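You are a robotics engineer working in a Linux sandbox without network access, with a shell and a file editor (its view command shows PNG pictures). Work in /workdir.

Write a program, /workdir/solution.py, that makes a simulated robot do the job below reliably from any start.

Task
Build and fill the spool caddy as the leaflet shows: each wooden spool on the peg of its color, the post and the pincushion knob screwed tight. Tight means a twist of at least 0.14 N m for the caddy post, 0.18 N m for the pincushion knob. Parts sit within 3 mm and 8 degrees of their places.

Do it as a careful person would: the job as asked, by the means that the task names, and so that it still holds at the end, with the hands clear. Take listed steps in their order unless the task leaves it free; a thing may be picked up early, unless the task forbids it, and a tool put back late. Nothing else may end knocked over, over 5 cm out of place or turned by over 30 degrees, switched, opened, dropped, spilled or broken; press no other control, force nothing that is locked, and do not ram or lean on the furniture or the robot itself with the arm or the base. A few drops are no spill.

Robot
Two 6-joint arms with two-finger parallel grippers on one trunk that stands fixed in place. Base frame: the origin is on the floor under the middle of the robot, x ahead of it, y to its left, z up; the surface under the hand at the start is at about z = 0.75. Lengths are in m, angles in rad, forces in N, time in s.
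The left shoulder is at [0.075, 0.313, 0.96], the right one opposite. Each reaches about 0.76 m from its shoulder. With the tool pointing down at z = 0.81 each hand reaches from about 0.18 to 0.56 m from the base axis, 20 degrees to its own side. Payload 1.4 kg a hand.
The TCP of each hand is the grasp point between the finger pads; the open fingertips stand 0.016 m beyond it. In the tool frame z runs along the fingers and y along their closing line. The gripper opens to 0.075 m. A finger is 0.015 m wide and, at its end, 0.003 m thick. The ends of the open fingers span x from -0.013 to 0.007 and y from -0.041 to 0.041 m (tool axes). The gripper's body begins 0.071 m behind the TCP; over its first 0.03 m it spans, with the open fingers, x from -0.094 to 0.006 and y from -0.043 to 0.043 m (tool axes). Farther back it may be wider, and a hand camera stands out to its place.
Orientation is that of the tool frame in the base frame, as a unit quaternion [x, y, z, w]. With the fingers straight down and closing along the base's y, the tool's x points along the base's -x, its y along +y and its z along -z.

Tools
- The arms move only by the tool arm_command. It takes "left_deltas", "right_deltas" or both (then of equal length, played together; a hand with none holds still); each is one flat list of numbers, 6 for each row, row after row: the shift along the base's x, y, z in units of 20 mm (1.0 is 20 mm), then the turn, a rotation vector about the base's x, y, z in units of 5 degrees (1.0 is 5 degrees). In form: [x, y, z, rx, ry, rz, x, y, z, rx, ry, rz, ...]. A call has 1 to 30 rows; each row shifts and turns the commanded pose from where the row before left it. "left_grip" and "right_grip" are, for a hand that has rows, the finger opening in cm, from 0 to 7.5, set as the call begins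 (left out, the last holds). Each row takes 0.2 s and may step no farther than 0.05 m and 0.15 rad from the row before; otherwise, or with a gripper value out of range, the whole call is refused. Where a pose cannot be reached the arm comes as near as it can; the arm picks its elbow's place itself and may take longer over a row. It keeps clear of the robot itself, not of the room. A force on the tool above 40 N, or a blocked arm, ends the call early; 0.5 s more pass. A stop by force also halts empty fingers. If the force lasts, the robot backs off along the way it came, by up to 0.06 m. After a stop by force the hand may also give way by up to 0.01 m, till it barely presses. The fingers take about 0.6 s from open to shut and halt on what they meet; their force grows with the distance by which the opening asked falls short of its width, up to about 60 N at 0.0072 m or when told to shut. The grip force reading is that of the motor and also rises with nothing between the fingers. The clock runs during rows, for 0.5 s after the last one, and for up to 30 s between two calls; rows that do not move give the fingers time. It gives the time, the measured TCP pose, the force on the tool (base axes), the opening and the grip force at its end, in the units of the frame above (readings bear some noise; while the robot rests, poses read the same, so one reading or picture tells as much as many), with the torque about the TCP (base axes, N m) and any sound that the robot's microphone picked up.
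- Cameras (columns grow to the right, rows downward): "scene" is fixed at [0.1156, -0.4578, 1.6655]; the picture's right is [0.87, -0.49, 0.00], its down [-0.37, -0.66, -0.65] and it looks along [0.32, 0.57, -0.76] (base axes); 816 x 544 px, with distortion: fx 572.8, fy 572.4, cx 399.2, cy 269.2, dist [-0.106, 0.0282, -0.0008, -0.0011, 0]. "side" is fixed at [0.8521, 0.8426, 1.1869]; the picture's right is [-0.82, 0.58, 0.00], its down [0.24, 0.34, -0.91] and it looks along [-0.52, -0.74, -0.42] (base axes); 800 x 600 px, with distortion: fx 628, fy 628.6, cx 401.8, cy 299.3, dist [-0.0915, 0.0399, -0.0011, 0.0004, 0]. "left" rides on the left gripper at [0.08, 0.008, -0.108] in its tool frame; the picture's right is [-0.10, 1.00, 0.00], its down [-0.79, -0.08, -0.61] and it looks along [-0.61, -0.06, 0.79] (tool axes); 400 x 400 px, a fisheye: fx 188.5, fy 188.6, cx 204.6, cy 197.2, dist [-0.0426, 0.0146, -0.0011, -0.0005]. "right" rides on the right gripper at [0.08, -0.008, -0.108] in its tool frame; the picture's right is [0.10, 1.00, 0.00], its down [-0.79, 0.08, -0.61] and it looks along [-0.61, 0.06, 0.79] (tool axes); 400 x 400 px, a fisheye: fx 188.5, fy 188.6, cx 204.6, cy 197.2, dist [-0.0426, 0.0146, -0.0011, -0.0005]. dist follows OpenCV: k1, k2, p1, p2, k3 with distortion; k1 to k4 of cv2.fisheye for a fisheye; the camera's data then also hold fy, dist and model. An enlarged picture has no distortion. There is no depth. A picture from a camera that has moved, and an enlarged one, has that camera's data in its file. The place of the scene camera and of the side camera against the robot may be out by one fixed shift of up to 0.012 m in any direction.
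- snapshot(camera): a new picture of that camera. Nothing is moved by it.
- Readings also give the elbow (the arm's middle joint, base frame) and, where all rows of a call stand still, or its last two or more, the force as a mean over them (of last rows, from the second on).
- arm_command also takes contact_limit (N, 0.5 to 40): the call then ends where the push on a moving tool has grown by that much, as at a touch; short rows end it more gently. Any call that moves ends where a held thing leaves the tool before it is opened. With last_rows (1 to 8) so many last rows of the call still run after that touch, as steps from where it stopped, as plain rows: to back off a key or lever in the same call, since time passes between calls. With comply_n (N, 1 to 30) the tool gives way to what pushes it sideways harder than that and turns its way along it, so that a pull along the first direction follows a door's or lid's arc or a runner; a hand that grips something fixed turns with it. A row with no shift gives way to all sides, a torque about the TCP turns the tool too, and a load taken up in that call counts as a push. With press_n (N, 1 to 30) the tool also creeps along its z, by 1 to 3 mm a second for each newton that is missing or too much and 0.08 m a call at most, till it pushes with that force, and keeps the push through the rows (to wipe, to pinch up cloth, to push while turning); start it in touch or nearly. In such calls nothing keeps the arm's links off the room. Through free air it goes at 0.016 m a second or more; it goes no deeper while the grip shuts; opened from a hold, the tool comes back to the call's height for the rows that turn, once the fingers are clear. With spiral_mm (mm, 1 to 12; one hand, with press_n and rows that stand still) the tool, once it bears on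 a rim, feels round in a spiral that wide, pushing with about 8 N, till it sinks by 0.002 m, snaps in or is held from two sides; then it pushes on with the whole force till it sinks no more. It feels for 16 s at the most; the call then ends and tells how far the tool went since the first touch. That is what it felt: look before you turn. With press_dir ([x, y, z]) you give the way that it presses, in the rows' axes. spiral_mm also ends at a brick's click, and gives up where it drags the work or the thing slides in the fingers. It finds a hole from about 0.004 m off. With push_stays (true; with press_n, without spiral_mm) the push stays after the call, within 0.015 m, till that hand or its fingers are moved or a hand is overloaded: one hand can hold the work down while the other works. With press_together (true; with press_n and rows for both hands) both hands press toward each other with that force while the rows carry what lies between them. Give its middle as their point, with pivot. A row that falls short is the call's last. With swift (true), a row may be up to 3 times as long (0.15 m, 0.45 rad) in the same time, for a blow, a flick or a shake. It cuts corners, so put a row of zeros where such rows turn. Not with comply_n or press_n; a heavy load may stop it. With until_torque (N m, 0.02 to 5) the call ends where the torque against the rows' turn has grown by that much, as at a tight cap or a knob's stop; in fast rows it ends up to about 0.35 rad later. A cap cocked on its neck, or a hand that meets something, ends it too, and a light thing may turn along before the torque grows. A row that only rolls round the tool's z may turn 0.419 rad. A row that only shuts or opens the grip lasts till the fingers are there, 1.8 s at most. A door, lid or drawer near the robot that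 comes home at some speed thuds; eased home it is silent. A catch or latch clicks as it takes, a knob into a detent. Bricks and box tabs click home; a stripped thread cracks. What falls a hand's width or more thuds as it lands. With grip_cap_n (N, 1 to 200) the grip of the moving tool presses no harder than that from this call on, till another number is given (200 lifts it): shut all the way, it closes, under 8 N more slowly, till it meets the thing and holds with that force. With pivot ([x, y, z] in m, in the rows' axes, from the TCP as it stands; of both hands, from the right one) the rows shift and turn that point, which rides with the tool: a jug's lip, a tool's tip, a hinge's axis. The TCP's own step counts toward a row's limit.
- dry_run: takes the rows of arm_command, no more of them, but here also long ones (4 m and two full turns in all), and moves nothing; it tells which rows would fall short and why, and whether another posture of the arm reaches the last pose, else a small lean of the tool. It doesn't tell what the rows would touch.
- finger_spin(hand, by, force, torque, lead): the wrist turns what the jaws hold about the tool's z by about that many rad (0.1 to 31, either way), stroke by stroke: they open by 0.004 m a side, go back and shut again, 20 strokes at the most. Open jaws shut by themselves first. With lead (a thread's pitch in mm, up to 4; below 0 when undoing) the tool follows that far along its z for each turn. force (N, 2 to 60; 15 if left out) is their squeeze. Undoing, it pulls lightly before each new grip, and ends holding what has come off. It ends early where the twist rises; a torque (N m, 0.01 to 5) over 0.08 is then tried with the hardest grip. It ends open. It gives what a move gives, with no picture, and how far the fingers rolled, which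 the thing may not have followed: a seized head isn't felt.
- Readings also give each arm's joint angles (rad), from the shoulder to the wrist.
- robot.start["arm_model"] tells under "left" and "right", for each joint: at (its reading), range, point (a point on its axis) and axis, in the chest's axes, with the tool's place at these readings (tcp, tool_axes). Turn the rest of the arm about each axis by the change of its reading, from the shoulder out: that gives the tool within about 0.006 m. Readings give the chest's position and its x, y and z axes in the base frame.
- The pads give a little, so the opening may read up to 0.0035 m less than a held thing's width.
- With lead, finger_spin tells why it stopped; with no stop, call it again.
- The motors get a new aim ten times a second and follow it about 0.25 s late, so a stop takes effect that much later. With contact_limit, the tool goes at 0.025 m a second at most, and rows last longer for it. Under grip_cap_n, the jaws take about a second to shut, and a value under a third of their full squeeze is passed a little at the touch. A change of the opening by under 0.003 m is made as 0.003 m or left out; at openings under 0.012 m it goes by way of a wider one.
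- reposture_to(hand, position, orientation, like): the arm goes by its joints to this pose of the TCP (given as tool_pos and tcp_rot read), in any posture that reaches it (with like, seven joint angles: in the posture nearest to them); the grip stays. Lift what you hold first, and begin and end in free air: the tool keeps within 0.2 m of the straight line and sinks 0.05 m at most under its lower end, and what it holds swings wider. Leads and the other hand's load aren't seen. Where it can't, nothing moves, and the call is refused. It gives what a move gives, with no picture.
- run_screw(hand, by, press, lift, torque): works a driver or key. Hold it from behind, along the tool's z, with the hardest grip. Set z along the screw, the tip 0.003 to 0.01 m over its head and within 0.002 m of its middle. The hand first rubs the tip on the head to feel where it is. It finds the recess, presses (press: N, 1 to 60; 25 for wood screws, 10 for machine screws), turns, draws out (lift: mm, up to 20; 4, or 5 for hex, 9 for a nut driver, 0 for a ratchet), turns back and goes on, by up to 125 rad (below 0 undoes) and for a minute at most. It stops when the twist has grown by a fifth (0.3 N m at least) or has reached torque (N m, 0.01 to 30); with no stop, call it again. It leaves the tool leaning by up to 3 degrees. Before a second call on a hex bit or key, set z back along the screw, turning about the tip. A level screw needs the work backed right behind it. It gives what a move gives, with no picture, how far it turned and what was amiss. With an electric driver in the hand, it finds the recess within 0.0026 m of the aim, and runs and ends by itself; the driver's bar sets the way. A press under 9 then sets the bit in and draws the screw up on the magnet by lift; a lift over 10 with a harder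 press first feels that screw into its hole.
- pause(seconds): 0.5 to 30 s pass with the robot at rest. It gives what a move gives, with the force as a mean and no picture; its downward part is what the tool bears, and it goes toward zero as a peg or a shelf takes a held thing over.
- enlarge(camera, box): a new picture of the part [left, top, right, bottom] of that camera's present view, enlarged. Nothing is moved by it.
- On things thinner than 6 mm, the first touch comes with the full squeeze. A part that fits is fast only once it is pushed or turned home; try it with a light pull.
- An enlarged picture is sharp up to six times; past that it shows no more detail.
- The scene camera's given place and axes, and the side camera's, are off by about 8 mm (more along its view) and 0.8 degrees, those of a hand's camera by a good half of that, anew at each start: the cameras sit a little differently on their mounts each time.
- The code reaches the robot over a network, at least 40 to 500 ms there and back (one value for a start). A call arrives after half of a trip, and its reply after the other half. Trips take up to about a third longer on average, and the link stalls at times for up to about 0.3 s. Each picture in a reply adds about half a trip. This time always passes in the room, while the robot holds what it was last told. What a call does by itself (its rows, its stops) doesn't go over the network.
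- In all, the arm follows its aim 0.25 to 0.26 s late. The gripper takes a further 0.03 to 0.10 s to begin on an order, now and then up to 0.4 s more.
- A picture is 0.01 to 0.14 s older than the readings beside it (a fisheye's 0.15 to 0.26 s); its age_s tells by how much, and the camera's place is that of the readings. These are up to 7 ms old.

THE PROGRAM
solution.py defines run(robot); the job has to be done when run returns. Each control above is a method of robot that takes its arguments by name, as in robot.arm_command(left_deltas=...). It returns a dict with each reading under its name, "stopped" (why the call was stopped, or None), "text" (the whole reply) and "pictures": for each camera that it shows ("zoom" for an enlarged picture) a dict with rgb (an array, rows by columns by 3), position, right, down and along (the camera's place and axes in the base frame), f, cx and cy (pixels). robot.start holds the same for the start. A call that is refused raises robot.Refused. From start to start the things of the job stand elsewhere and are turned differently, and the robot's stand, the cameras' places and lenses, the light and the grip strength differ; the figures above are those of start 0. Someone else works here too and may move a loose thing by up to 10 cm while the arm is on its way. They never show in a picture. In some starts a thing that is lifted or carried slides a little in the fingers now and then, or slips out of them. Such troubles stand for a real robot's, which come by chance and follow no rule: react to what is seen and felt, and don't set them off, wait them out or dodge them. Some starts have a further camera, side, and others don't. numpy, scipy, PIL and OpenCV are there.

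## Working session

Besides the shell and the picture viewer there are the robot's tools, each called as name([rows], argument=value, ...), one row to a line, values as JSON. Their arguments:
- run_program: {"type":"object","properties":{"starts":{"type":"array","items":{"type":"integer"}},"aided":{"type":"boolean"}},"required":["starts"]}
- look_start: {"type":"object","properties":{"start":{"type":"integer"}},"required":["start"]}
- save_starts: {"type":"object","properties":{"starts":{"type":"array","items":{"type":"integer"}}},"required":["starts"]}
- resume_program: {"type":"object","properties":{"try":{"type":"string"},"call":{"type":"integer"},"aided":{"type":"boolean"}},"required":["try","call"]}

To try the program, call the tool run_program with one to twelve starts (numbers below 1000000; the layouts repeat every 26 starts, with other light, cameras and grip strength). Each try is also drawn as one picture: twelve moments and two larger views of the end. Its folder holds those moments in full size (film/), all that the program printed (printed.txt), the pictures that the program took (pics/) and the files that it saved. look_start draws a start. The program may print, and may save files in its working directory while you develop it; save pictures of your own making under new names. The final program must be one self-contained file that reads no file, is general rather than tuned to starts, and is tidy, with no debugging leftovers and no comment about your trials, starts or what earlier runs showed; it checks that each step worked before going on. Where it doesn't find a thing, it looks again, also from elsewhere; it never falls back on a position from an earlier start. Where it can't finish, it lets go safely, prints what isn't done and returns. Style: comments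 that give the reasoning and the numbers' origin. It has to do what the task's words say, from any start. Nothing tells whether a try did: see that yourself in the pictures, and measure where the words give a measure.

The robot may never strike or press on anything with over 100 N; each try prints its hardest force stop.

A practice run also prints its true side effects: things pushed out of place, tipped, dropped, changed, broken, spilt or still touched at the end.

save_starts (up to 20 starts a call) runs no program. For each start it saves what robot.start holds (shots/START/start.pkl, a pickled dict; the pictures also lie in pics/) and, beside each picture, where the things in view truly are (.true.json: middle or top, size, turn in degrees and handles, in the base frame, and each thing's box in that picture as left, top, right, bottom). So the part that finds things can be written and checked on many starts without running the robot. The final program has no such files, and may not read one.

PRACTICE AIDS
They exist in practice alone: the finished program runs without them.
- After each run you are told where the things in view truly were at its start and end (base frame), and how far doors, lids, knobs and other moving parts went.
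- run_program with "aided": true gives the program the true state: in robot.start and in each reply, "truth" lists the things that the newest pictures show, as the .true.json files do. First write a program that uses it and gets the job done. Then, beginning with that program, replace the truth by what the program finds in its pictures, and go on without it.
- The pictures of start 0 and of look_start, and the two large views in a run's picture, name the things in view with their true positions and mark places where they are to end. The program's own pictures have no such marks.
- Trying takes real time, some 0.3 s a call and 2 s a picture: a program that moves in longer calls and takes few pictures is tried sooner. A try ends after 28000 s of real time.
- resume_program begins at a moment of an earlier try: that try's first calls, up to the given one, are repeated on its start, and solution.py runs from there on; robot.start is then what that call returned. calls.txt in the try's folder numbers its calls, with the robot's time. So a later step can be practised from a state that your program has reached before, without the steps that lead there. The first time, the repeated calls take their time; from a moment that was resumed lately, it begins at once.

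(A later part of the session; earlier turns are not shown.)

run_program(starts=[0,10,15,38,53,54,58,63,65,56,59,61], aided=true)

```text
start 0: the program ran to its end; ended at 1616 s after 1023 calls; force stops 0; side effects: none; picture: runs/030_start0/film.png
truly, at the start (base frame, m): caddy base middle [0.523, 0.092, 0.775], turned -101.0 degrees; green wooden spool middle [0.516, 0.353, 0.779], turned -168.0 degrees; white wooden spool middle [0.47, 0.315, 0.779], turned 180.0 degrees; red wooden spool middle [0.697, 0.357, 0.77], turned 95.0 degrees; purple wooden spool middle [0.486, 0.437, 0.764], turned 4.0 degrees; yellow wooden spool middle [0.525, 0.298, 0.779], turned -5.0 degrees; blue wooden spool middle [0.638, 0.457, 0.77], turned -156.0 degrees; orange wooden spool middle [0.379, 0.264, 0.77], turned -92.0 degrees; upper caddy tier middle [0.498, -0.105, 0.769], turned -90.0 degrees; pink-wound steel bobbin middle [0.454, -0.234, 0.765], turned -163.0 degrees; pink-wound steel bobbin middle [0.506, -0.221, 0.765], turned -90.0 degrees; pink-wound steel bobbin middle [0.433, -0.338, 0.756], turned 144.0 degrees; brass thimble middle [0.548, -0.241, 0.77], turned 180.0 degrees; caddy post middle [0.612, 0.27, 0.772], turned -32.0 degrees; pincushion knob middle [0.601, -0.133, 0.781], turned 55.0 degrees; spool board middle [0.53, 0.315, 0.754], turned -90.0 degrees
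truly, at the end (base frame, m): caddy base middle [0.523, 0.091, 0.775], turned -105.0 degrees; green wooden spool middle [0.573, 0.049, 0.79], turned -91.0 degrees; white wooden spool middle [0.496, 0.151, 0.79], turned -161.0 degrees; red wooden spool middle [0.459, 0.107, 0.79], turned -176.0 degrees; purple wooden spool middle [0.553, 0.149, 0.79], turned -62.0 degrees; yellow wooden spool middle [0.521, 0.026, 0.79], turned 93.0 degrees; blue wooden spool middle [0.588, 0.104, 0.79], turned -80.0 degrees; orange wooden spool middle [0.47, 0.052, 0.79], turned 15.0 degrees; upper caddy tier middle [0.523, 0.09, 0.861], turned 75.0 degrees; pink-wound steel bobbin middle [0.557, 0.11, 0.863], turned 105.0 degrees; pink-wound steel bobbin middle [0.504, 0.124, 0.863], turned -164.0 degrees; pink-wound steel bobbin middle [0.542, 0.057, 0.863], turned -101.0 degrees; brass thimble middle [0.49, 0.071, 0.868], turned -166.0 degrees; caddy post middle [0.523, 0.091, 0.825], turned -150.0 degrees; pincushion knob middle [0.523, 0.091, 0.89], turned -174.0 degrees; spool board middle [0.53, 0.315, 0.754], turned -90.0 degrees
Setback: the fingers missed the blue spool.
The caddy is built and filled.

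start 10: the program ran to its end; ended at 1142 s after 707 calls; force stops 0; side effects: sc bobbin0 is still touched; sc bobbin0 does not stay where it was left; picture: runs/030_start10/film.png
truly, at the start (base frame, m): caddy base middle [0.544, 0.101, 0.775], turned -98.0 degrees; green wooden spool middle [0.515, 0.408, 0.779], turned -172.0 degrees; white wooden spool middle [0.47, 0.315, 0.779], turned 180.0 degrees; red wooden spool middle [0.317, 0.155, 0.77], turned -33.0 degrees; purple wooden spool middle [0.446, 0.373, 0.779], turned -63.0 degrees; yellow wooden spool middle [0.53, 0.315, 0.779], turned 180.0 degrees; blue wooden spool middle [0.572, 0.45, 0.77], turned 71.0 degrees; orange wooden spool middle [0.298, 0.418, 0.77], turned 97.0 degrees; upper caddy tier middle [0.498, -0.105, 0.769], turned -90.0 degrees; pink-wound steel bobbin middle [0.465, -0.205, 0.765], turned 180.0 degrees; pink-wound steel bobbin middle [0.515, -0.205, 0.765], turned 180.0 degrees; pink-wound steel bobbin middle [0.323, 0.015, 0.756], turned 67.0 degrees; brass thimble middle [0.63, -0.332, 0.761], turned 3.0 degrees; caddy post middle [0.303, 0.216, 0.764], turned -43.0 degrees; pincushion knob middle [0.745, -0.172, 0.772], turned 64.0 degrees; spool board middle [0.53, 0.315, 0.754], turned -90.0 degrees
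truly, at the end (base frame, m): caddy base middle [0.539, 0.099, 0.775], turned 134.0 degrees; green wooden spool middle [0.477, 0.077, 0.79], turned 156.0 degrees; white wooden spool middle [0.605, 0.092, 0.79], turned 155.0 degrees; red wooden spool middle [0.587, 0.146, 0.79], turned -7.0 degrees; purple wooden spool middle [0.574, 0.042, 0.79], turned -48.0 degrees; yellow wooden spool middle [0.484, 0.135, 0.79], turned 156.0 degrees; blue wooden spool middle [0.517, 0.037, 0.79], turned 24.0 degrees; orange wooden spool middle [0.533, 0.165, 0.79], turned 12.0 degrees; upper caddy tier middle [0.539, 0.099, 0.861], turned -46.0 degrees; pink-wound steel bobbin middle [0.591, 0.098, 0.886], turned -147.0 degrees; pink-wound steel bobbin middle [0.538, 0.06, 0.863], turned -156.0 degrees; pink-wound steel bobbin middle [0.5, 0.1, 0.863], turned 91.0 degrees; brass thimble middle [0.63, -0.332, 0.761], turned 3.0 degrees; caddy post middle [0.539, 0.099, 0.825], turned 69.0 degrees; pincushion knob middle [0.745, -0.172, 0.772], turned 64.0 degrees; spool caddy leaflet middle [0.767, 0.1, 0.883], turned -91.0 degrees
Setback: no hand can get at the pincushion knob.
Setback: no hand can get at the pincushion knob.
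Setback: no hand can get at the pincushion knob.
Setback: no hand can get at the pincushion knob.
Setback: no hand can get at the pincushion knob.
Setback: no hand can get at the pincushion knob.
Setback: no hand can get at the pincushion knob.
Setback: no hand can get at the pincushion knob.
Setback: the bobbin cannot be lined up with its peg.

start 15: the program ran to its end; ended at 2026 s after 1116 calls; force stops 0; side effects: none; picture: runs/030_start15/film.png
truly, at the start (base frame, m): caddy base middle [0.517, 0.115, 0.775], turned -89.0 degrees; green wooden spool middle [0.518, 0.453, 0.779], turned -14.0 degrees; white wooden spool middle [0.47, 0.356, 0.779], turned -39.0 degrees; red wooden spool middle [0.59, 0.409, 0.779], turned 97.0 degrees; purple wooden spool middle [0.458, 0.447, 0.779], turned -92.0 degrees; yellow wooden spool middle [0.53, 0.365, 0.779], turned -180.0 degrees; blue wooden spool middle [0.478, 0.287, 0.779], turned 74.0 degrees; orange wooden spool middle [0.656, 0.348, 0.764], turned -88.0 degrees; upper caddy tier middle [0.507, -0.065, 0.769], turned 96.0 degrees; pink-wound steel bobbin middle [0.465, -0.155, 0.765], turned -180.0 degrees; pink-wound steel bobbin middle [0.525, -0.166, 0.765], turned 43.0 degrees; pink-wound steel bobbin middle [0.611, -0.118, 0.765], turned -127.0 degrees; brass thimble middle [0.359, -0.227, 0.761], turned 111.0 degrees; caddy post middle [0.602, 0.473, 0.771], turned 55.0 degrees; pincushion knob middle [0.706, -0.18, 0.772], turned -123.0 degrees; spool board middle [0.53, 0.365, 0.754], turned -90.0 degrees
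truly, at the end (base frame, m): caddy base middle [0.518, 0.12, 0.775], turned -91.0 degrees; green wooden spool middle [0.577, 0.091, 0.79], turned 66.0 degrees; white wooden spool middle [0.478, 0.172, 0.79], turned -64.0 degrees; red wooden spool middle [0.453, 0.121, 0.79], turned 6.0 degrees; purple wooden spool middle [0.534, 0.184, 0.79], turned -173.0 degrees; yellow wooden spool middle [0.532, 0.056, 0.79], turned -80.0 degrees; blue wooden spool middle [0.578, 0.147, 0.79], turned 12.0 degrees; orange wooden spool middle [0.476, 0.07, 0.79], turned 155.0 degrees; upper caddy tier middle [0.518, 0.12, 0.861], turned 89.0 degrees; pink-wound steel bobbin middle [0.546, 0.147, 0.863], turned 10.0 degrees; pink-wound steel bobbin middle [0.491, 0.148, 0.863], turned 12.0 degrees; pink-wound steel bobbin middle [0.545, 0.092, 0.863], turned -18.0 degrees; brass thimble middle [0.491, 0.093, 0.868], turned 169.0 degrees; caddy post middle [0.518, 0.12, 0.825], turned -130.0 degrees; pincushion knob middle [0.518, 0.12, 0.89], turned -163.0 degrees; spool board middle [0.53, 0.365, 0.754], turned -90.0 degrees
Setback: the left hand has no clear way.
The caddy is built and filled.

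start 38: the program ran to its end; ended at 2671 s after 1176 calls; force stops 0; side effects: none; picture: runs/030_start38/film.png
truly, at the start (base frame, m): caddy base middle [0.52, 0.293, 0.775], turned -45.0 degrees; green wooden spool middle [0.23, 0.478, 0.77], turned 175.0 degrees; white wooden spool middle [0.322, 0.414, 0.779], turned -135.0 degrees; red wooden spool middle [0.428, 0.571, 0.77], turned -132.0 degrees; purple wooden spool middle [0.299, 0.494, 0.779], turned 43.0 degrees; yellow wooden spool middle [0.364, 0.456, 0.779], turned -135.0 degrees; blue wooden spool middle [0.437, 0.406, 0.779], turned 122.0 degrees; orange wooden spool middle [0.354, 0.299, 0.77], turned 138.0 degrees; upper caddy tier middle [0.639, 0.136, 0.769], turned -45.0 degrees; pink-wound steel bobbin middle [0.709, -0.019, 0.76], turned -144.0 degrees; pink-wound steel bobbin middle [0.695, 0.083, 0.765], turned -124.0 degrees; pink-wound steel bobbin middle [0.696, 0.242, 0.765], turned -122.0 degrees; brass thimble middle [0.534, 0.116, 0.761], turned -63.0 degrees; caddy post middle [0.493, 0.482, 0.764], turned 35.0 degrees; pincushion knob middle [0.444, 0.113, 0.772], turned -111.0 degrees; spool board middle [0.364, 0.456, 0.754], turned -45.0 degrees
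truly, at the end (base frame, m): caddy base middle [0.517, 0.299, 0.775], turned -47.0 degrees; green wooden spool middle [0.58, 0.318, 0.79], turned -170.0 degrees; white wooden spool middle [0.452, 0.308, 0.79], turned -11.0 degrees; red wooden spool middle [0.469, 0.254, 0.79], turned -51.0 degrees; purple wooden spool middle [0.484, 0.355, 0.79], turned -15.0 degrees; yellow wooden spool middle [0.572, 0.262, 0.79], turned -51.0 degrees; blue wooden spool middle [0.541, 0.36, 0.79], turned 96.0 degrees; orange wooden spool middle [0.522, 0.233, 0.79], turned -127.0 degrees; upper caddy tier middle [0.517, 0.298, 0.861], turned -47.0 degrees; pink-wound steel bobbin middle [0.478, 0.299, 0.863], turned -55.0 degrees; pink-wound steel bobbin middle [0.518, 0.337, 0.863], turned 159.0 degrees; pink-wound steel bobbin middle [0.556, 0.297, 0.863], turned 5.0 degrees; brass thimble middle [0.515, 0.258, 0.868], turned -64.0 degrees; caddy post middle [0.517, 0.299, 0.825], turned -120.0 degrees; pincushion knob middle [0.517, 0.299, 0.89], turned -123.0 degrees; spool board middle [0.364, 0.456, 0.754], turned -45.0 degrees
Setback: the white spool is not to be seen in the hand.
Setback: the left arm was stopped: it cannot go on that way.
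Setback: no hand can get at the bobbin.
Setback: no hand can get at the bobbin.
Setback: no hand can get at the bobbin.
The caddy is built and filled.

start 53: the program ran to its end; ended at 1382 s after 759 calls; force stops 0; side effects: none; picture: runs/030_start53/film.png
truly, at the start (base frame, m): caddy base middle [0.533, 0.143, 0.775], turned -94.0 degrees; green wooden spool middle [0.456, 0.46, 0.779], turned 105.0 degrees; white wooden spool middle [0.47, 0.365, 0.779], turned 180.0 degrees; red wooden spool middle [0.648, 0.33, 0.773], turned 113.0 degrees; purple wooden spool middle [0.54, 0.451, 0.779], turned 20.0 degrees; yellow wooden spool middle [0.519, 0.375, 0.779], turned -1.0 degrees; blue wooden spool middle [0.382, 0.226, 0.77], turned 91.0 degrees; orange wooden spool middle [0.531, 0.288, 0.779], turned -90.0 degrees; upper caddy tier middle [0.498, -0.055, 0.769], turned -90.0 degrees; pink-wound steel bobbin middle [0.459, -0.169, 0.765], turned 146.0 degrees; pink-wound steel bobbin middle [0.515, -0.155, 0.765], turned 180.0 degrees; pink-wound steel bobbin middle [0.461, -0.27, 0.756], turned 41.0 degrees; brass thimble middle [0.718, -0.128, 0.761], turned -116.0 degrees; caddy post middle [0.373, 0.307, 0.764], turned -76.0 degrees; pincushion knob middle [0.399, -0.203, 0.772], turned -70.0 degrees; spool board middle [0.53, 0.365, 0.754], turned -90.0 degrees
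truly, at the end (base frame, m): caddy base middle [0.533, 0.147, 0.775], turned -96.0 degrees; green wooden spool middle [0.589, 0.112, 0.79], turned 178.0 degrees; white wooden spool middle [0.498, 0.202, 0.79], turned -87.0 degrees; red wooden spool middle [0.468, 0.154, 0.79], turned -133.0 degrees; purple wooden spool middle [0.554, 0.209, 0.79], turned 95.0 degrees; yellow wooden spool middle [0.541, 0.081, 0.79], turned 94.0 degrees; blue wooden spool middle [0.595, 0.169, 0.79], turned -176.0 degrees; orange wooden spool middle [0.487, 0.1, 0.79], turned 44.0 degrees; upper caddy tier middle [0.534, 0.147, 0.861], turned 84.0 degrees; pink-wound steel bobbin middle [0.51, 0.177, 0.863], turned 70.0 degrees; pink-wound steel bobbin middle [0.558, 0.117, 0.863], turned 26.0 degrees; pink-wound steel bobbin middle [0.564, 0.171, 0.863], turned -33.0 degrees; brass thimble middle [0.505, 0.124, 0.868], turned -136.0 degrees; caddy post middle [0.533, 0.147, 0.825], turned 176.0 degrees; pincushion knob middle [0.533, 0.147, 0.89], turned 80.0 degrees; spool board middle [0.53, 0.365, 0.754], turned -90.0 degrees
Setback: the upper tier is not where it was.
The caddy is built and filled.

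start 54: the program ran to its end; ended at 1658 s after 950 calls; force stops 0; side effects: none; picture: runs/030_start54/film.png
truly, at the start (base frame, m): caddy base middle [0.548, 0.097, 0.775], turned -86.0 degrees; green wooden spool middle [0.453, 0.385, 0.779], turned 154.0 degrees; white wooden spool middle [0.441, 0.324, 0.779], turned 154.0 degrees; red wooden spool middle [0.332, 0.242, 0.77], turned -31.0 degrees; purple wooden spool middle [0.532, 0.348, 0.779], turned -164.0 degrees; yellow wooden spool middle [0.531, 0.295, 0.779], turned 15.0 degrees; blue wooden spool middle [0.646, 0.254, 0.772], turned 73.0 degrees; orange wooden spool middle [0.654, 0.392, 0.77], turned 94.0 degrees; upper caddy tier middle [0.498, -0.105, 0.769], turned -90.0 degrees; pink-wound steel bobbin middle [0.456, -0.195, 0.765], turned 88.0 degrees; pink-wound steel bobbin middle [0.515, -0.205, 0.765], turned 180.0 degrees; pink-wound steel bobbin middle [0.514, -0.327, 0.756], turned 112.0 degrees; brass thimble middle [0.719, -0.254, 0.761], turned 137.0 degrees; caddy post middle [0.608, 0.441, 0.764], turned 106.0 degrees; pincushion knob middle [0.611, -0.062, 0.781], turned -54.0 degrees; spool board middle [0.53, 0.315, 0.754], turned -90.0 degrees
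truly, at the end (base frame, m): caddy base middle [0.551, 0.106, 0.775], turned -87.0 degrees; green wooden spool middle [0.611, 0.08, 0.79], turned -133.0 degrees; white wooden spool middle [0.507, 0.155, 0.79], turned -142.0 degrees; red wooden spool middle [0.485, 0.103, 0.79], turned 120.0 degrees; purple wooden spool middle [0.562, 0.17, 0.79], turned -74.0 degrees; yellow wooden spool middle [0.568, 0.043, 0.79], turned 108.0 degrees; blue wooden spool middle [0.608, 0.137, 0.79], turned 157.0 degrees; orange wooden spool middle [0.512, 0.053, 0.79], turned -164.0 degrees; upper caddy tier middle [0.551, 0.105, 0.861], turned 3.0 degrees; pink-wound steel bobbin middle [0.58, 0.079, 0.863], turned -98.0 degrees; pink-wound steel bobbin middle [0.577, 0.134, 0.863], turned 34.0 degrees; pink-wound steel bobbin middle [0.523, 0.131, 0.863], turned 52.0 degrees; brass thimble middle [0.525, 0.078, 0.868], turned 177.0 degrees; caddy post middle [0.551, 0.106, 0.825], turned 95.0 degrees; pincushion knob middle [0.551, 0.106, 0.89], turned 36.0 degrees; spool board middle [0.53, 0.315, 0.754], turned -90.0 degrees
Setback: no hand can get at the pincushion knob.
The caddy is built and filled.

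start 58: the program ran to its end; ended at 2321 s after 1300 calls; force stops 0; side effects: none; picture: runs/030_start58/film.png
truly, at the start (base frame, m): caddy base middle [0.525, 0.09, 0.775], turned -90.0 degrees; green wooden spool middle [0.473, 0.383, 0.779], turned -179.0 degrees; white wooden spool middle [0.474, 0.323, 0.779], turned -179.0 degrees; red wooden spool middle [0.533, 0.249, 0.779], turned -66.0 degrees; purple wooden spool middle [0.496, 0.459, 0.764], turned -7.0 degrees; yellow wooden spool middle [0.534, 0.324, 0.779], turned -179.0 degrees; blue wooden spool middle [0.704, 0.341, 0.77], turned 0.0 degrees; orange wooden spool middle [0.398, 0.429, 0.77], turned -61.0 degrees; upper caddy tier middle [0.498, -0.105, 0.769], turned -90.0 degrees; pink-wound steel bobbin middle [0.476, -0.188, 0.765], turned -88.0 degrees; pink-wound steel bobbin middle [0.515, -0.205, 0.765], turned 180.0 degrees; pink-wound steel bobbin middle [0.511, -0.343, 0.756], turned -90.0 degrees; brass thimble middle [0.637, -0.003, 0.761], turned 5.0 degrees; caddy post middle [0.412, 0.217, 0.764], turned -111.0 degrees; pincushion knob middle [0.761, -0.218, 0.772], turned -69.0 degrees; spool board middle [0.534, 0.324, 0.754], turned -89.0 degrees
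truly, at the end (base frame, m): caddy base middle [0.523, 0.095, 0.775], turned -92.0 degrees; green wooden spool middle [0.582, 0.065, 0.79], turned -99.0 degrees; white wooden spool middle [0.484, 0.149, 0.79], turned -127.0 degrees; red wooden spool middle [0.458, 0.098, 0.79], turned 43.0 degrees; purple wooden spool middle [0.54, 0.158, 0.79], turned -124.0 degrees; yellow wooden spool middle [0.535, 0.031, 0.79], turned -81.0 degrees; blue wooden spool middle [0.584, 0.122, 0.79], turned 117.0 degrees; orange wooden spool middle [0.48, 0.046, 0.79], turned 15.0 degrees; upper caddy tier middle [0.524, 0.095, 0.861], turned 87.0 degrees; pink-wound steel bobbin middle [0.553, 0.121, 0.863], turned 165.0 degrees; pink-wound steel bobbin middle [0.498, 0.124, 0.863], turned 120.0 degrees; pink-wound steel bobbin middle [0.55, 0.066, 0.863], turned 27.0 degrees; brass thimble middle [0.497, 0.07, 0.868], turned 22.0 degrees; caddy post middle [0.523, 0.095, 0.825], turned -154.0 degrees; pincushion knob middle [0.523, 0.095, 0.89], turned 73.0 degrees; spool board middle [0.534, 0.324, 0.754], turned -89.0 degrees
Setback: the caddy post does not go onto its peg.
Setback: the bobbin cannot be lined up with its peg.
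Setback: the bobbin cannot be lined up with its peg.
Setback: the bobbin cannot be lined up with its peg.
The caddy is built and filled.

start 63: the program ran to its end; ended at 1451 s after 844 calls; force stops 0; side effects: none; picture: runs/030_start63/film.png
truly, at the start (base frame, m): caddy base middle [0.527, 0.043, 0.775], turned -83.0 degrees; green wooden spool middle [0.458, 0.332, 0.779], turned -179.0 degrees; white wooden spool middle [0.459, 0.272, 0.779], turned -179.0 degrees; red wooden spool middle [0.593, 0.202, 0.779], turned 133.0 degrees; purple wooden spool middle [0.518, 0.333, 0.779], turned -179.0 degrees; yellow wooden spool middle [0.519, 0.273, 0.779], turned -179.0 degrees; blue wooden spool middle [0.338, 0.216, 0.77], turned -57.0 degrees; orange wooden spool middle [0.463, 0.18, 0.779], turned 31.0 degrees; upper caddy tier middle [0.498, -0.155, 0.769], turned -90.0 degrees; pink-wound steel bobbin middle [0.441, -0.233, 0.765], turned -8.0 degrees; pink-wound steel bobbin middle [0.522, -0.241, 0.765], turned -162.0 degrees; pink-wound steel bobbin middle [0.433, -0.362, 0.756], turned 152.0 degrees; brass thimble middle [0.522, -0.33, 0.761], turned -81.0 degrees; caddy post middle [0.379, 0.098, 0.764], turned -115.0 degrees; pincushion knob middle [0.592, -0.359, 0.772], turned -172.0 degrees; spool board middle [0.519, 0.273, 0.754], turned -89.0 degrees
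truly, at the end (base frame, m): caddy base middle [0.519, 0.054, 0.775], turned -83.0 degrees; green wooden spool middle [0.581, 0.033, 0.79], turned -95.0 degrees; white wooden spool middle [0.472, 0.1, 0.79], turned -119.0 degrees; red wooden spool middle [0.454, 0.046, 0.79], turned -120.0 degrees; purple wooden spool middle [0.526, 0.119, 0.79], turned -114.0 degrees; yellow wooden spool middle [0.541, -0.008, 0.79], turned -81.0 degrees; blue wooden spool middle [0.574, 0.089, 0.79], turned 33.0 degrees; orange wooden spool middle [0.484, -0.002, 0.79], turned 146.0 degrees; upper caddy tier middle [0.519, 0.054, 0.861], turned 6.0 degrees; pink-wound steel bobbin middle [0.544, 0.083, 0.863], turned -151.0 degrees; pink-wound steel bobbin middle [0.55, 0.029, 0.863], turned -45.0 degrees; pink-wound steel bobbin middle [0.489, 0.078, 0.863], turned 110.0 degrees; brass thimble middle [0.496, 0.023, 0.868], turned -39.0 degrees; caddy post middle [0.519, 0.054, 0.825], turned -88.0 degrees; pincushion knob middle [0.519, 0.054, 0.89], turned -16.0 degrees; spool board middle [0.519, 0.273, 0.754], turned -89.0 degrees
The caddy is built and filled.

start 65: the program ran to its end; ended at 1737 s after 763 calls; force stops 0; side effects: none; picture: runs/030_start65/film.png
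truly, at the start (base frame, m): caddy base middle [0.541, 0.189, 0.775], turned -90.0 degrees; green wooden spool middle [0.472, 0.538, 0.764], turned 0.0 degrees; white wooden spool middle [0.469, 0.428, 0.779], turned -28.0 degrees; red wooden spool middle [0.39, 0.297, 0.77], turned -17.0 degrees; purple wooden spool middle [0.532, 0.477, 0.779], turned -178.0 degrees; yellow wooden spool middle [0.533, 0.417, 0.779], turned -178.0 degrees; blue wooden spool middle [0.406, 0.116, 0.77], turned -110.0 degrees; orange wooden spool middle [0.725, 0.485, 0.77], turned -21.0 degrees; upper caddy tier middle [0.562, -0.005, 0.769], turned 118.0 degrees; pink-wound steel bobbin middle [0.511, -0.135, 0.765], turned 70.0 degrees; pink-wound steel bobbin middle [0.463, -0.149, 0.765], turned -77.0 degrees; pink-wound steel bobbin middle [0.37, 0.066, 0.756], turned -76.0 degrees; brass thimble middle [0.514, -0.203, 0.761], turned -179.0 degrees; caddy post middle [0.576, 0.324, 0.771], turned -161.0 degrees; pincushion knob middle [0.752, -0.11, 0.772], turned -59.0 degrees; spool board middle [0.533, 0.417, 0.754], turned -88.0 degrees
truly, at the end (base frame, m): caddy base middle [0.545, 0.192, 0.775], turned -93.0 degrees; green wooden spool middle [0.603, 0.161, 0.79], turned -117.0 degrees; white wooden spool middle [0.506, 0.245, 0.79], turned 72.0 degrees; red wooden spool middle [0.48, 0.195, 0.79], turned 80.0 degrees; purple wooden spool middle [0.562, 0.255, 0.79], turned -91.0 degrees; yellow wooden spool middle [0.557, 0.127, 0.79], turned -91.0 degrees; blue wooden spool middle [0.605, 0.218, 0.79], turned 28.0 degrees; orange wooden spool middle [0.502, 0.143, 0.79], turned 36.0 degrees; upper caddy tier middle [0.545, 0.192, 0.861], turned -93.0 degrees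; pink-wound steel bobbin middle [0.519, 0.22, 0.863], turned -2.0 degrees; pink-wound steel bobbin middle [0.571, 0.162, 0.863], turned 29.0 degrees; pink-wound steel bobbin middle [0.574, 0.217, 0.863], turned -178.0 degrees; brass thimble middle [0.517, 0.169, 0.868], turned -75.0 degrees; caddy post middle [0.545, 0.192, 0.825], turned 124.0 degrees; pincushion knob middle [0.545, 0.192, 0.89], turned 61.0 degrees; spool board middle [0.533, 0.417, 0.754], turned -88.0 degrees
The caddy is built and filled.

start 56: the program ran to its end; ended at 1622 s after 892 calls; force stops 0; side effects: none; picture: runs/030_start56/film.png
truly, at the start (base frame, m): caddy base middle [0.521, 0.018, 0.775], turned -92.0 degrees; green wooden spool middle [0.461, 0.307, 0.779], turned -169.0 degrees; white wooden spool middle [0.472, 0.248, 0.779], turned -169.0 degrees; red wooden spool middle [0.609, 0.278, 0.779], turned 176.0 degrees; purple wooden spool middle [0.519, 0.318, 0.779], turned -169.0 degrees; yellow wooden spool middle [0.531, 0.259, 0.779], turned -169.0 degrees; blue wooden spool middle [0.681, 0.319, 0.77], turned 92.0 degrees; orange wooden spool middle [0.525, 0.471, 0.77], turned 166.0 degrees; upper caddy tier middle [0.498, -0.155, 0.769], turned -90.0 degrees; pink-wound steel bobbin middle [0.442, -0.285, 0.765], turned -82.0 degrees; pink-wound steel bobbin middle [0.51, -0.297, 0.765], turned 20.0 degrees; pink-wound steel bobbin middle [0.3, -0.035, 0.756], turned -26.0 degrees; brass thimble middle [0.588, -0.299, 0.77], turned 145.0 degrees; caddy post middle [0.331, 0.377, 0.764], turned 156.0 degrees; pincushion knob middle [0.768, -0.232, 0.772], turned 23.0 degrees; spool board middle [0.531, 0.259, 0.754], turned -79.0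 degrees
truly, at the end (base frame, m): caddy base middle [0.458, 0.01, 0.775], turned -93.0 degrees; green wooden spool middle [0.516, -0.022, 0.79], turned 180.0 degrees; white wooden spool middle [0.421, 0.063, 0.79], turned -173.0 degrees; red wooden spool middle [0.393, 0.014, 0.79], turned 165.0 degrees; purple wooden spool middle [0.476, 0.073, 0.79], turned 178.0 degrees; yellow wooden spool middle [0.469, -0.055, 0.79], turned -173.0 degrees; blue wooden spool middle [0.519, 0.035, 0.79], turned 40.0 degrees; orange wooden spool middle [0.415, -0.039, 0.79], turned 123.0 degrees; upper caddy tier middle [0.458, 0.009, 0.861], turned -95.0 degrees; pink-wound steel bobbin middle [0.483, -0.02, 0.863], turned 55.0 degrees; pink-wound steel bobbin middle [0.488, 0.034, 0.863], turned -123.0 degrees; pink-wound steel bobbin middle [0.433, 0.04, 0.863], turned -128.0 degrees; brass thimble middle [0.429, -0.015, 0.868], turned -169.0 degrees; caddy post middle [0.458, 0.01, 0.825], turned 159.0 degrees; pincushion knob middle [0.458, 0.01, 0.89], turned 45.0 degrees; spool board middle [0.531, 0.259, 0.754], turned -79.0 degrees
The caddy is built and filled.

start 59: the program ran to its end; ended at 2085 s after 951 calls; force stops 0; side effects: none; picture: runs/030_start59/film.png
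truly, at the start (base frame, m): caddy base middle [0.522, 0.18, 0.775], turned -8.0 degrees; green wooden spool middle [0.47, 0.475, 0.779], turned 180.0 degrees; white wooden spool middle [0.456, 0.422, 0.779], turned 65.0 degrees; red wooden spool middle [0.441, 0.339, 0.779], turned 49.0 degrees; purple wooden spool middle [0.53, 0.475, 0.779], turned 180.0 degrees; yellow wooden spool middle [0.519, 0.394, 0.779], turned -140.0 degrees; blue wooden spool middle [0.506, 0.338, 0.779], turned -73.0 degrees; orange wooden spool middle [0.284, 0.422, 0.77], turned 84.0 degrees; upper caddy tier middle [0.498, -0.005, 0.769], turned -90.0 degrees; pink-wound steel bobbin middle [0.458, -0.13, 0.765], turned -22.0 degrees; pink-wound steel bobbin middle [0.515, -0.105, 0.765], turned 180.0 degrees; pink-wound steel bobbin middle [0.55, -0.163, 0.76], turned 177.0 degrees; brass thimble middle [0.306, 0.21, 0.761], turned -53.0 degrees; caddy post middle [0.594, 0.449, 0.773], turned -105.0 degrees; pincushion knob middle [0.694, -0.149, 0.772], turned -153.0 degrees; spool board middle [0.53, 0.415, 0.754], turned -90.0 degrees
truly, at the end (base frame, m): caddy base middle [0.52, 0.178, 0.775], turned -10.0 degrees; green wooden spool middle [0.559, 0.232, 0.79], turned -79.0 degrees; white wooden spool middle [0.462, 0.147, 0.79], turned -9.0 degrees; red wooden spool middle [0.509, 0.114, 0.79], turned 159.0 degrees; purple wooden spool middle [0.46, 0.203, 0.79], turned -120.0 degrees; yellow wooden spool middle [0.587, 0.182, 0.79], turned -38.0 degrees; blue wooden spool middle [0.502, 0.241, 0.79], turned 50.0 degrees; orange wooden spool middle [0.564, 0.129, 0.79], turned 114.0 degrees; upper caddy tier middle [0.521, 0.178, 0.861], turned -10.0 degrees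; pink-wound steel bobbin middle [0.552, 0.2, 0.863], turned -109.0 degrees; pink-wound steel bobbin middle [0.489, 0.156, 0.863], turned 179.0 degrees; pink-wound steel bobbin middle [0.498, 0.21, 0.863], turned 179.0 degrees; brass thimble middle [0.542, 0.146, 0.868], turned -1.0 degrees; caddy post middle [0.52, 0.178, 0.825], turned -84.0 degrees; pincushion knob middle [0.52, 0.178, 0.89], turned -18.0 degrees; spool board middle [0.53, 0.415, 0.754], turned -90.0 degrees
The caddy is built and filled.

start 61: the program ran to its end; ended at 1858 s after 1027 calls; force stops 0; side effects: none; picture: runs/030_start61/film.png
truly, at the start (base frame, m): caddy base middle [0.546, 0.125, 0.775], turned -97.0 degrees; green wooden spool middle [0.462, 0.439, 0.779], turned 179.0 degrees; white wooden spool middle [0.461, 0.379, 0.779], turned 179.0 degrees; red wooden spool middle [0.648, 0.49, 0.77], turned -100.0 degrees; purple wooden spool middle [0.459, 0.507, 0.764], turned -179.0 degrees; yellow wooden spool middle [0.521, 0.377, 0.779], turned 179.0 degrees; blue wooden spool middle [0.753, 0.411, 0.77], turned 105.0 degrees; orange wooden spool middle [0.302, 0.157, 0.77], turned 117.0 degrees; upper caddy tier middle [0.538, -0.064, 0.769], turned -20.0 degrees; pink-wound steel bobbin middle [0.451, -0.165, 0.765], turned 52.0 degrees; pink-wound steel bobbin middle [0.501, -0.158, 0.765], turned 17.0 degrees; pink-wound steel bobbin middle [0.415, 0.089, 0.756], turned 36.0 degrees; brass thimble middle [0.368, -0.226, 0.761], turned 156.0 degrees; caddy post middle [0.575, 0.308, 0.773], turned 36.0 degrees; pincushion knob middle [0.729, -0.154, 0.772], turned -160.0 degrees; spool board middle [0.521, 0.377, 0.754], turned -91.0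 degrees
truly, at the end (base frame, m): caddy base middle [0.549, 0.128, 0.775], turned -100.0 degrees; green wooden spool middle [0.602, 0.09, 0.79], turned -98.0 degrees; white wooden spool middle [0.517, 0.185, 0.79], turned 16.0 degrees; red wooden spool middle [0.483, 0.139, 0.79], turned -30.0 degrees; purple wooden spool middle [0.573, 0.189, 0.79], turned 16.0 degrees; yellow wooden spool middle [0.552, 0.062, 0.79], turned -80.0 degrees; blue wooden spool middle [0.611, 0.146, 0.79], turned -99.0 degrees; orange wooden spool middle [0.499, 0.084, 0.79], turned -64.0 degrees; upper caddy tier middle [0.548, 0.128, 0.861], turned 170.0 degrees; pink-wound steel bobbin middle [0.526, 0.16, 0.863], turned -45.0 degrees; pink-wound steel bobbin middle [0.571, 0.096, 0.863], turned 173.0 degrees; pink-wound steel bobbin middle [0.58, 0.151, 0.863], turned -82.0 degrees; brass thimble middle [0.518, 0.105, 0.868], turned 129.0 degrees; caddy post middle [0.549, 0.128, 0.825], turned 114.0 degrees; pincushion knob middle [0.549, 0.128, 0.89], turned 40.0 degrees; spool board middle [0.521, 0.377, 0.754], turned -91.0 degrees
The caddy is built and filled.
```

```bash
cd /workdir; ls; ls runs | tail -30; wc -l src/*.py
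```

```text
a.txt
bak
build.py
cal.pkl
cal2.pkl
cal3.pkl
cal4.pkl
cmds.py
colours.pkl
colours.py
dev
dump.py
e1.py
e2.py
e3.py
e4.py
edit.py
ev.py
exp
fake.py
fingcal.py
fk.txt
l1.txt
l2.txt
lab.py
lab2.py
lay.py
leaf.py
leaf2.py
lf
lib.py
mont.py
partcal.py
partcal2.py
partobs.pkl
pics
pics.py
pk.py
pk2.py
rec
replay.py
rp.py
runs
shapecal.py
shapefit.py
shots
show.py
solution.py
src
start0
state_cal4.pkl
stiff.py
sy
t1.py
t10.py
t11.py
t12.py
t13.py
t13a.txt
t13b.txt
t14.py
t15.py
t16.py
t17.py
t18.py
t19.py
t2.py
t20.py
t21.py
t22.py
t23.py
t24.py
t25.py
t26.py
t27.py
t28.py
t29.py
t3.py
t30.py
t31.py
t32.py
t33.py
t34.py
t35.py
t36.py
t37.py
t38.py
t39.py
t4.py
t40.py
t41.py
t42.py
t43.py
t44.py
t45.py
t46.py
t47.py
t48.py
t49.py
t5.py
t50.py
t51.py
t52.py
t53.py
t54.py
t55.py
t56.py
t57.py
t58.py
t59.py
t6.py
t60.py
t61.py
t62.py
t63.py
t7.py
t8.py
t9.py
v
views.py
wh
wh_res.pkl
wh_rows.pkl
027_start2
027_start4
027_start6
027_start7
027_start9
028_start10
029_start0
029_start10
029_start14
029_start15
029_start3
029_start38
029_start39
029_start4
029_start5
029_start7
029_start8
029_start9
030_start0
030_start10
030_start15
030_start38
030_start53
030_start54
030_start56
030_start58
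030_start59
030_start61
030_start63
030_start65
   123 src/10_geometry.py
   207 src/20_shapes.py
   199 src/30_vision.py
   219 src/35_finding.py
   254 src/40_arm.py
    41 src/45_calibration.py
   131 src/50_rig.py
   180 src/55_world.py
   345 src/60_planning.py
   304 src/65_lookout.py
   382 src/70_job.py
  2385 total
```

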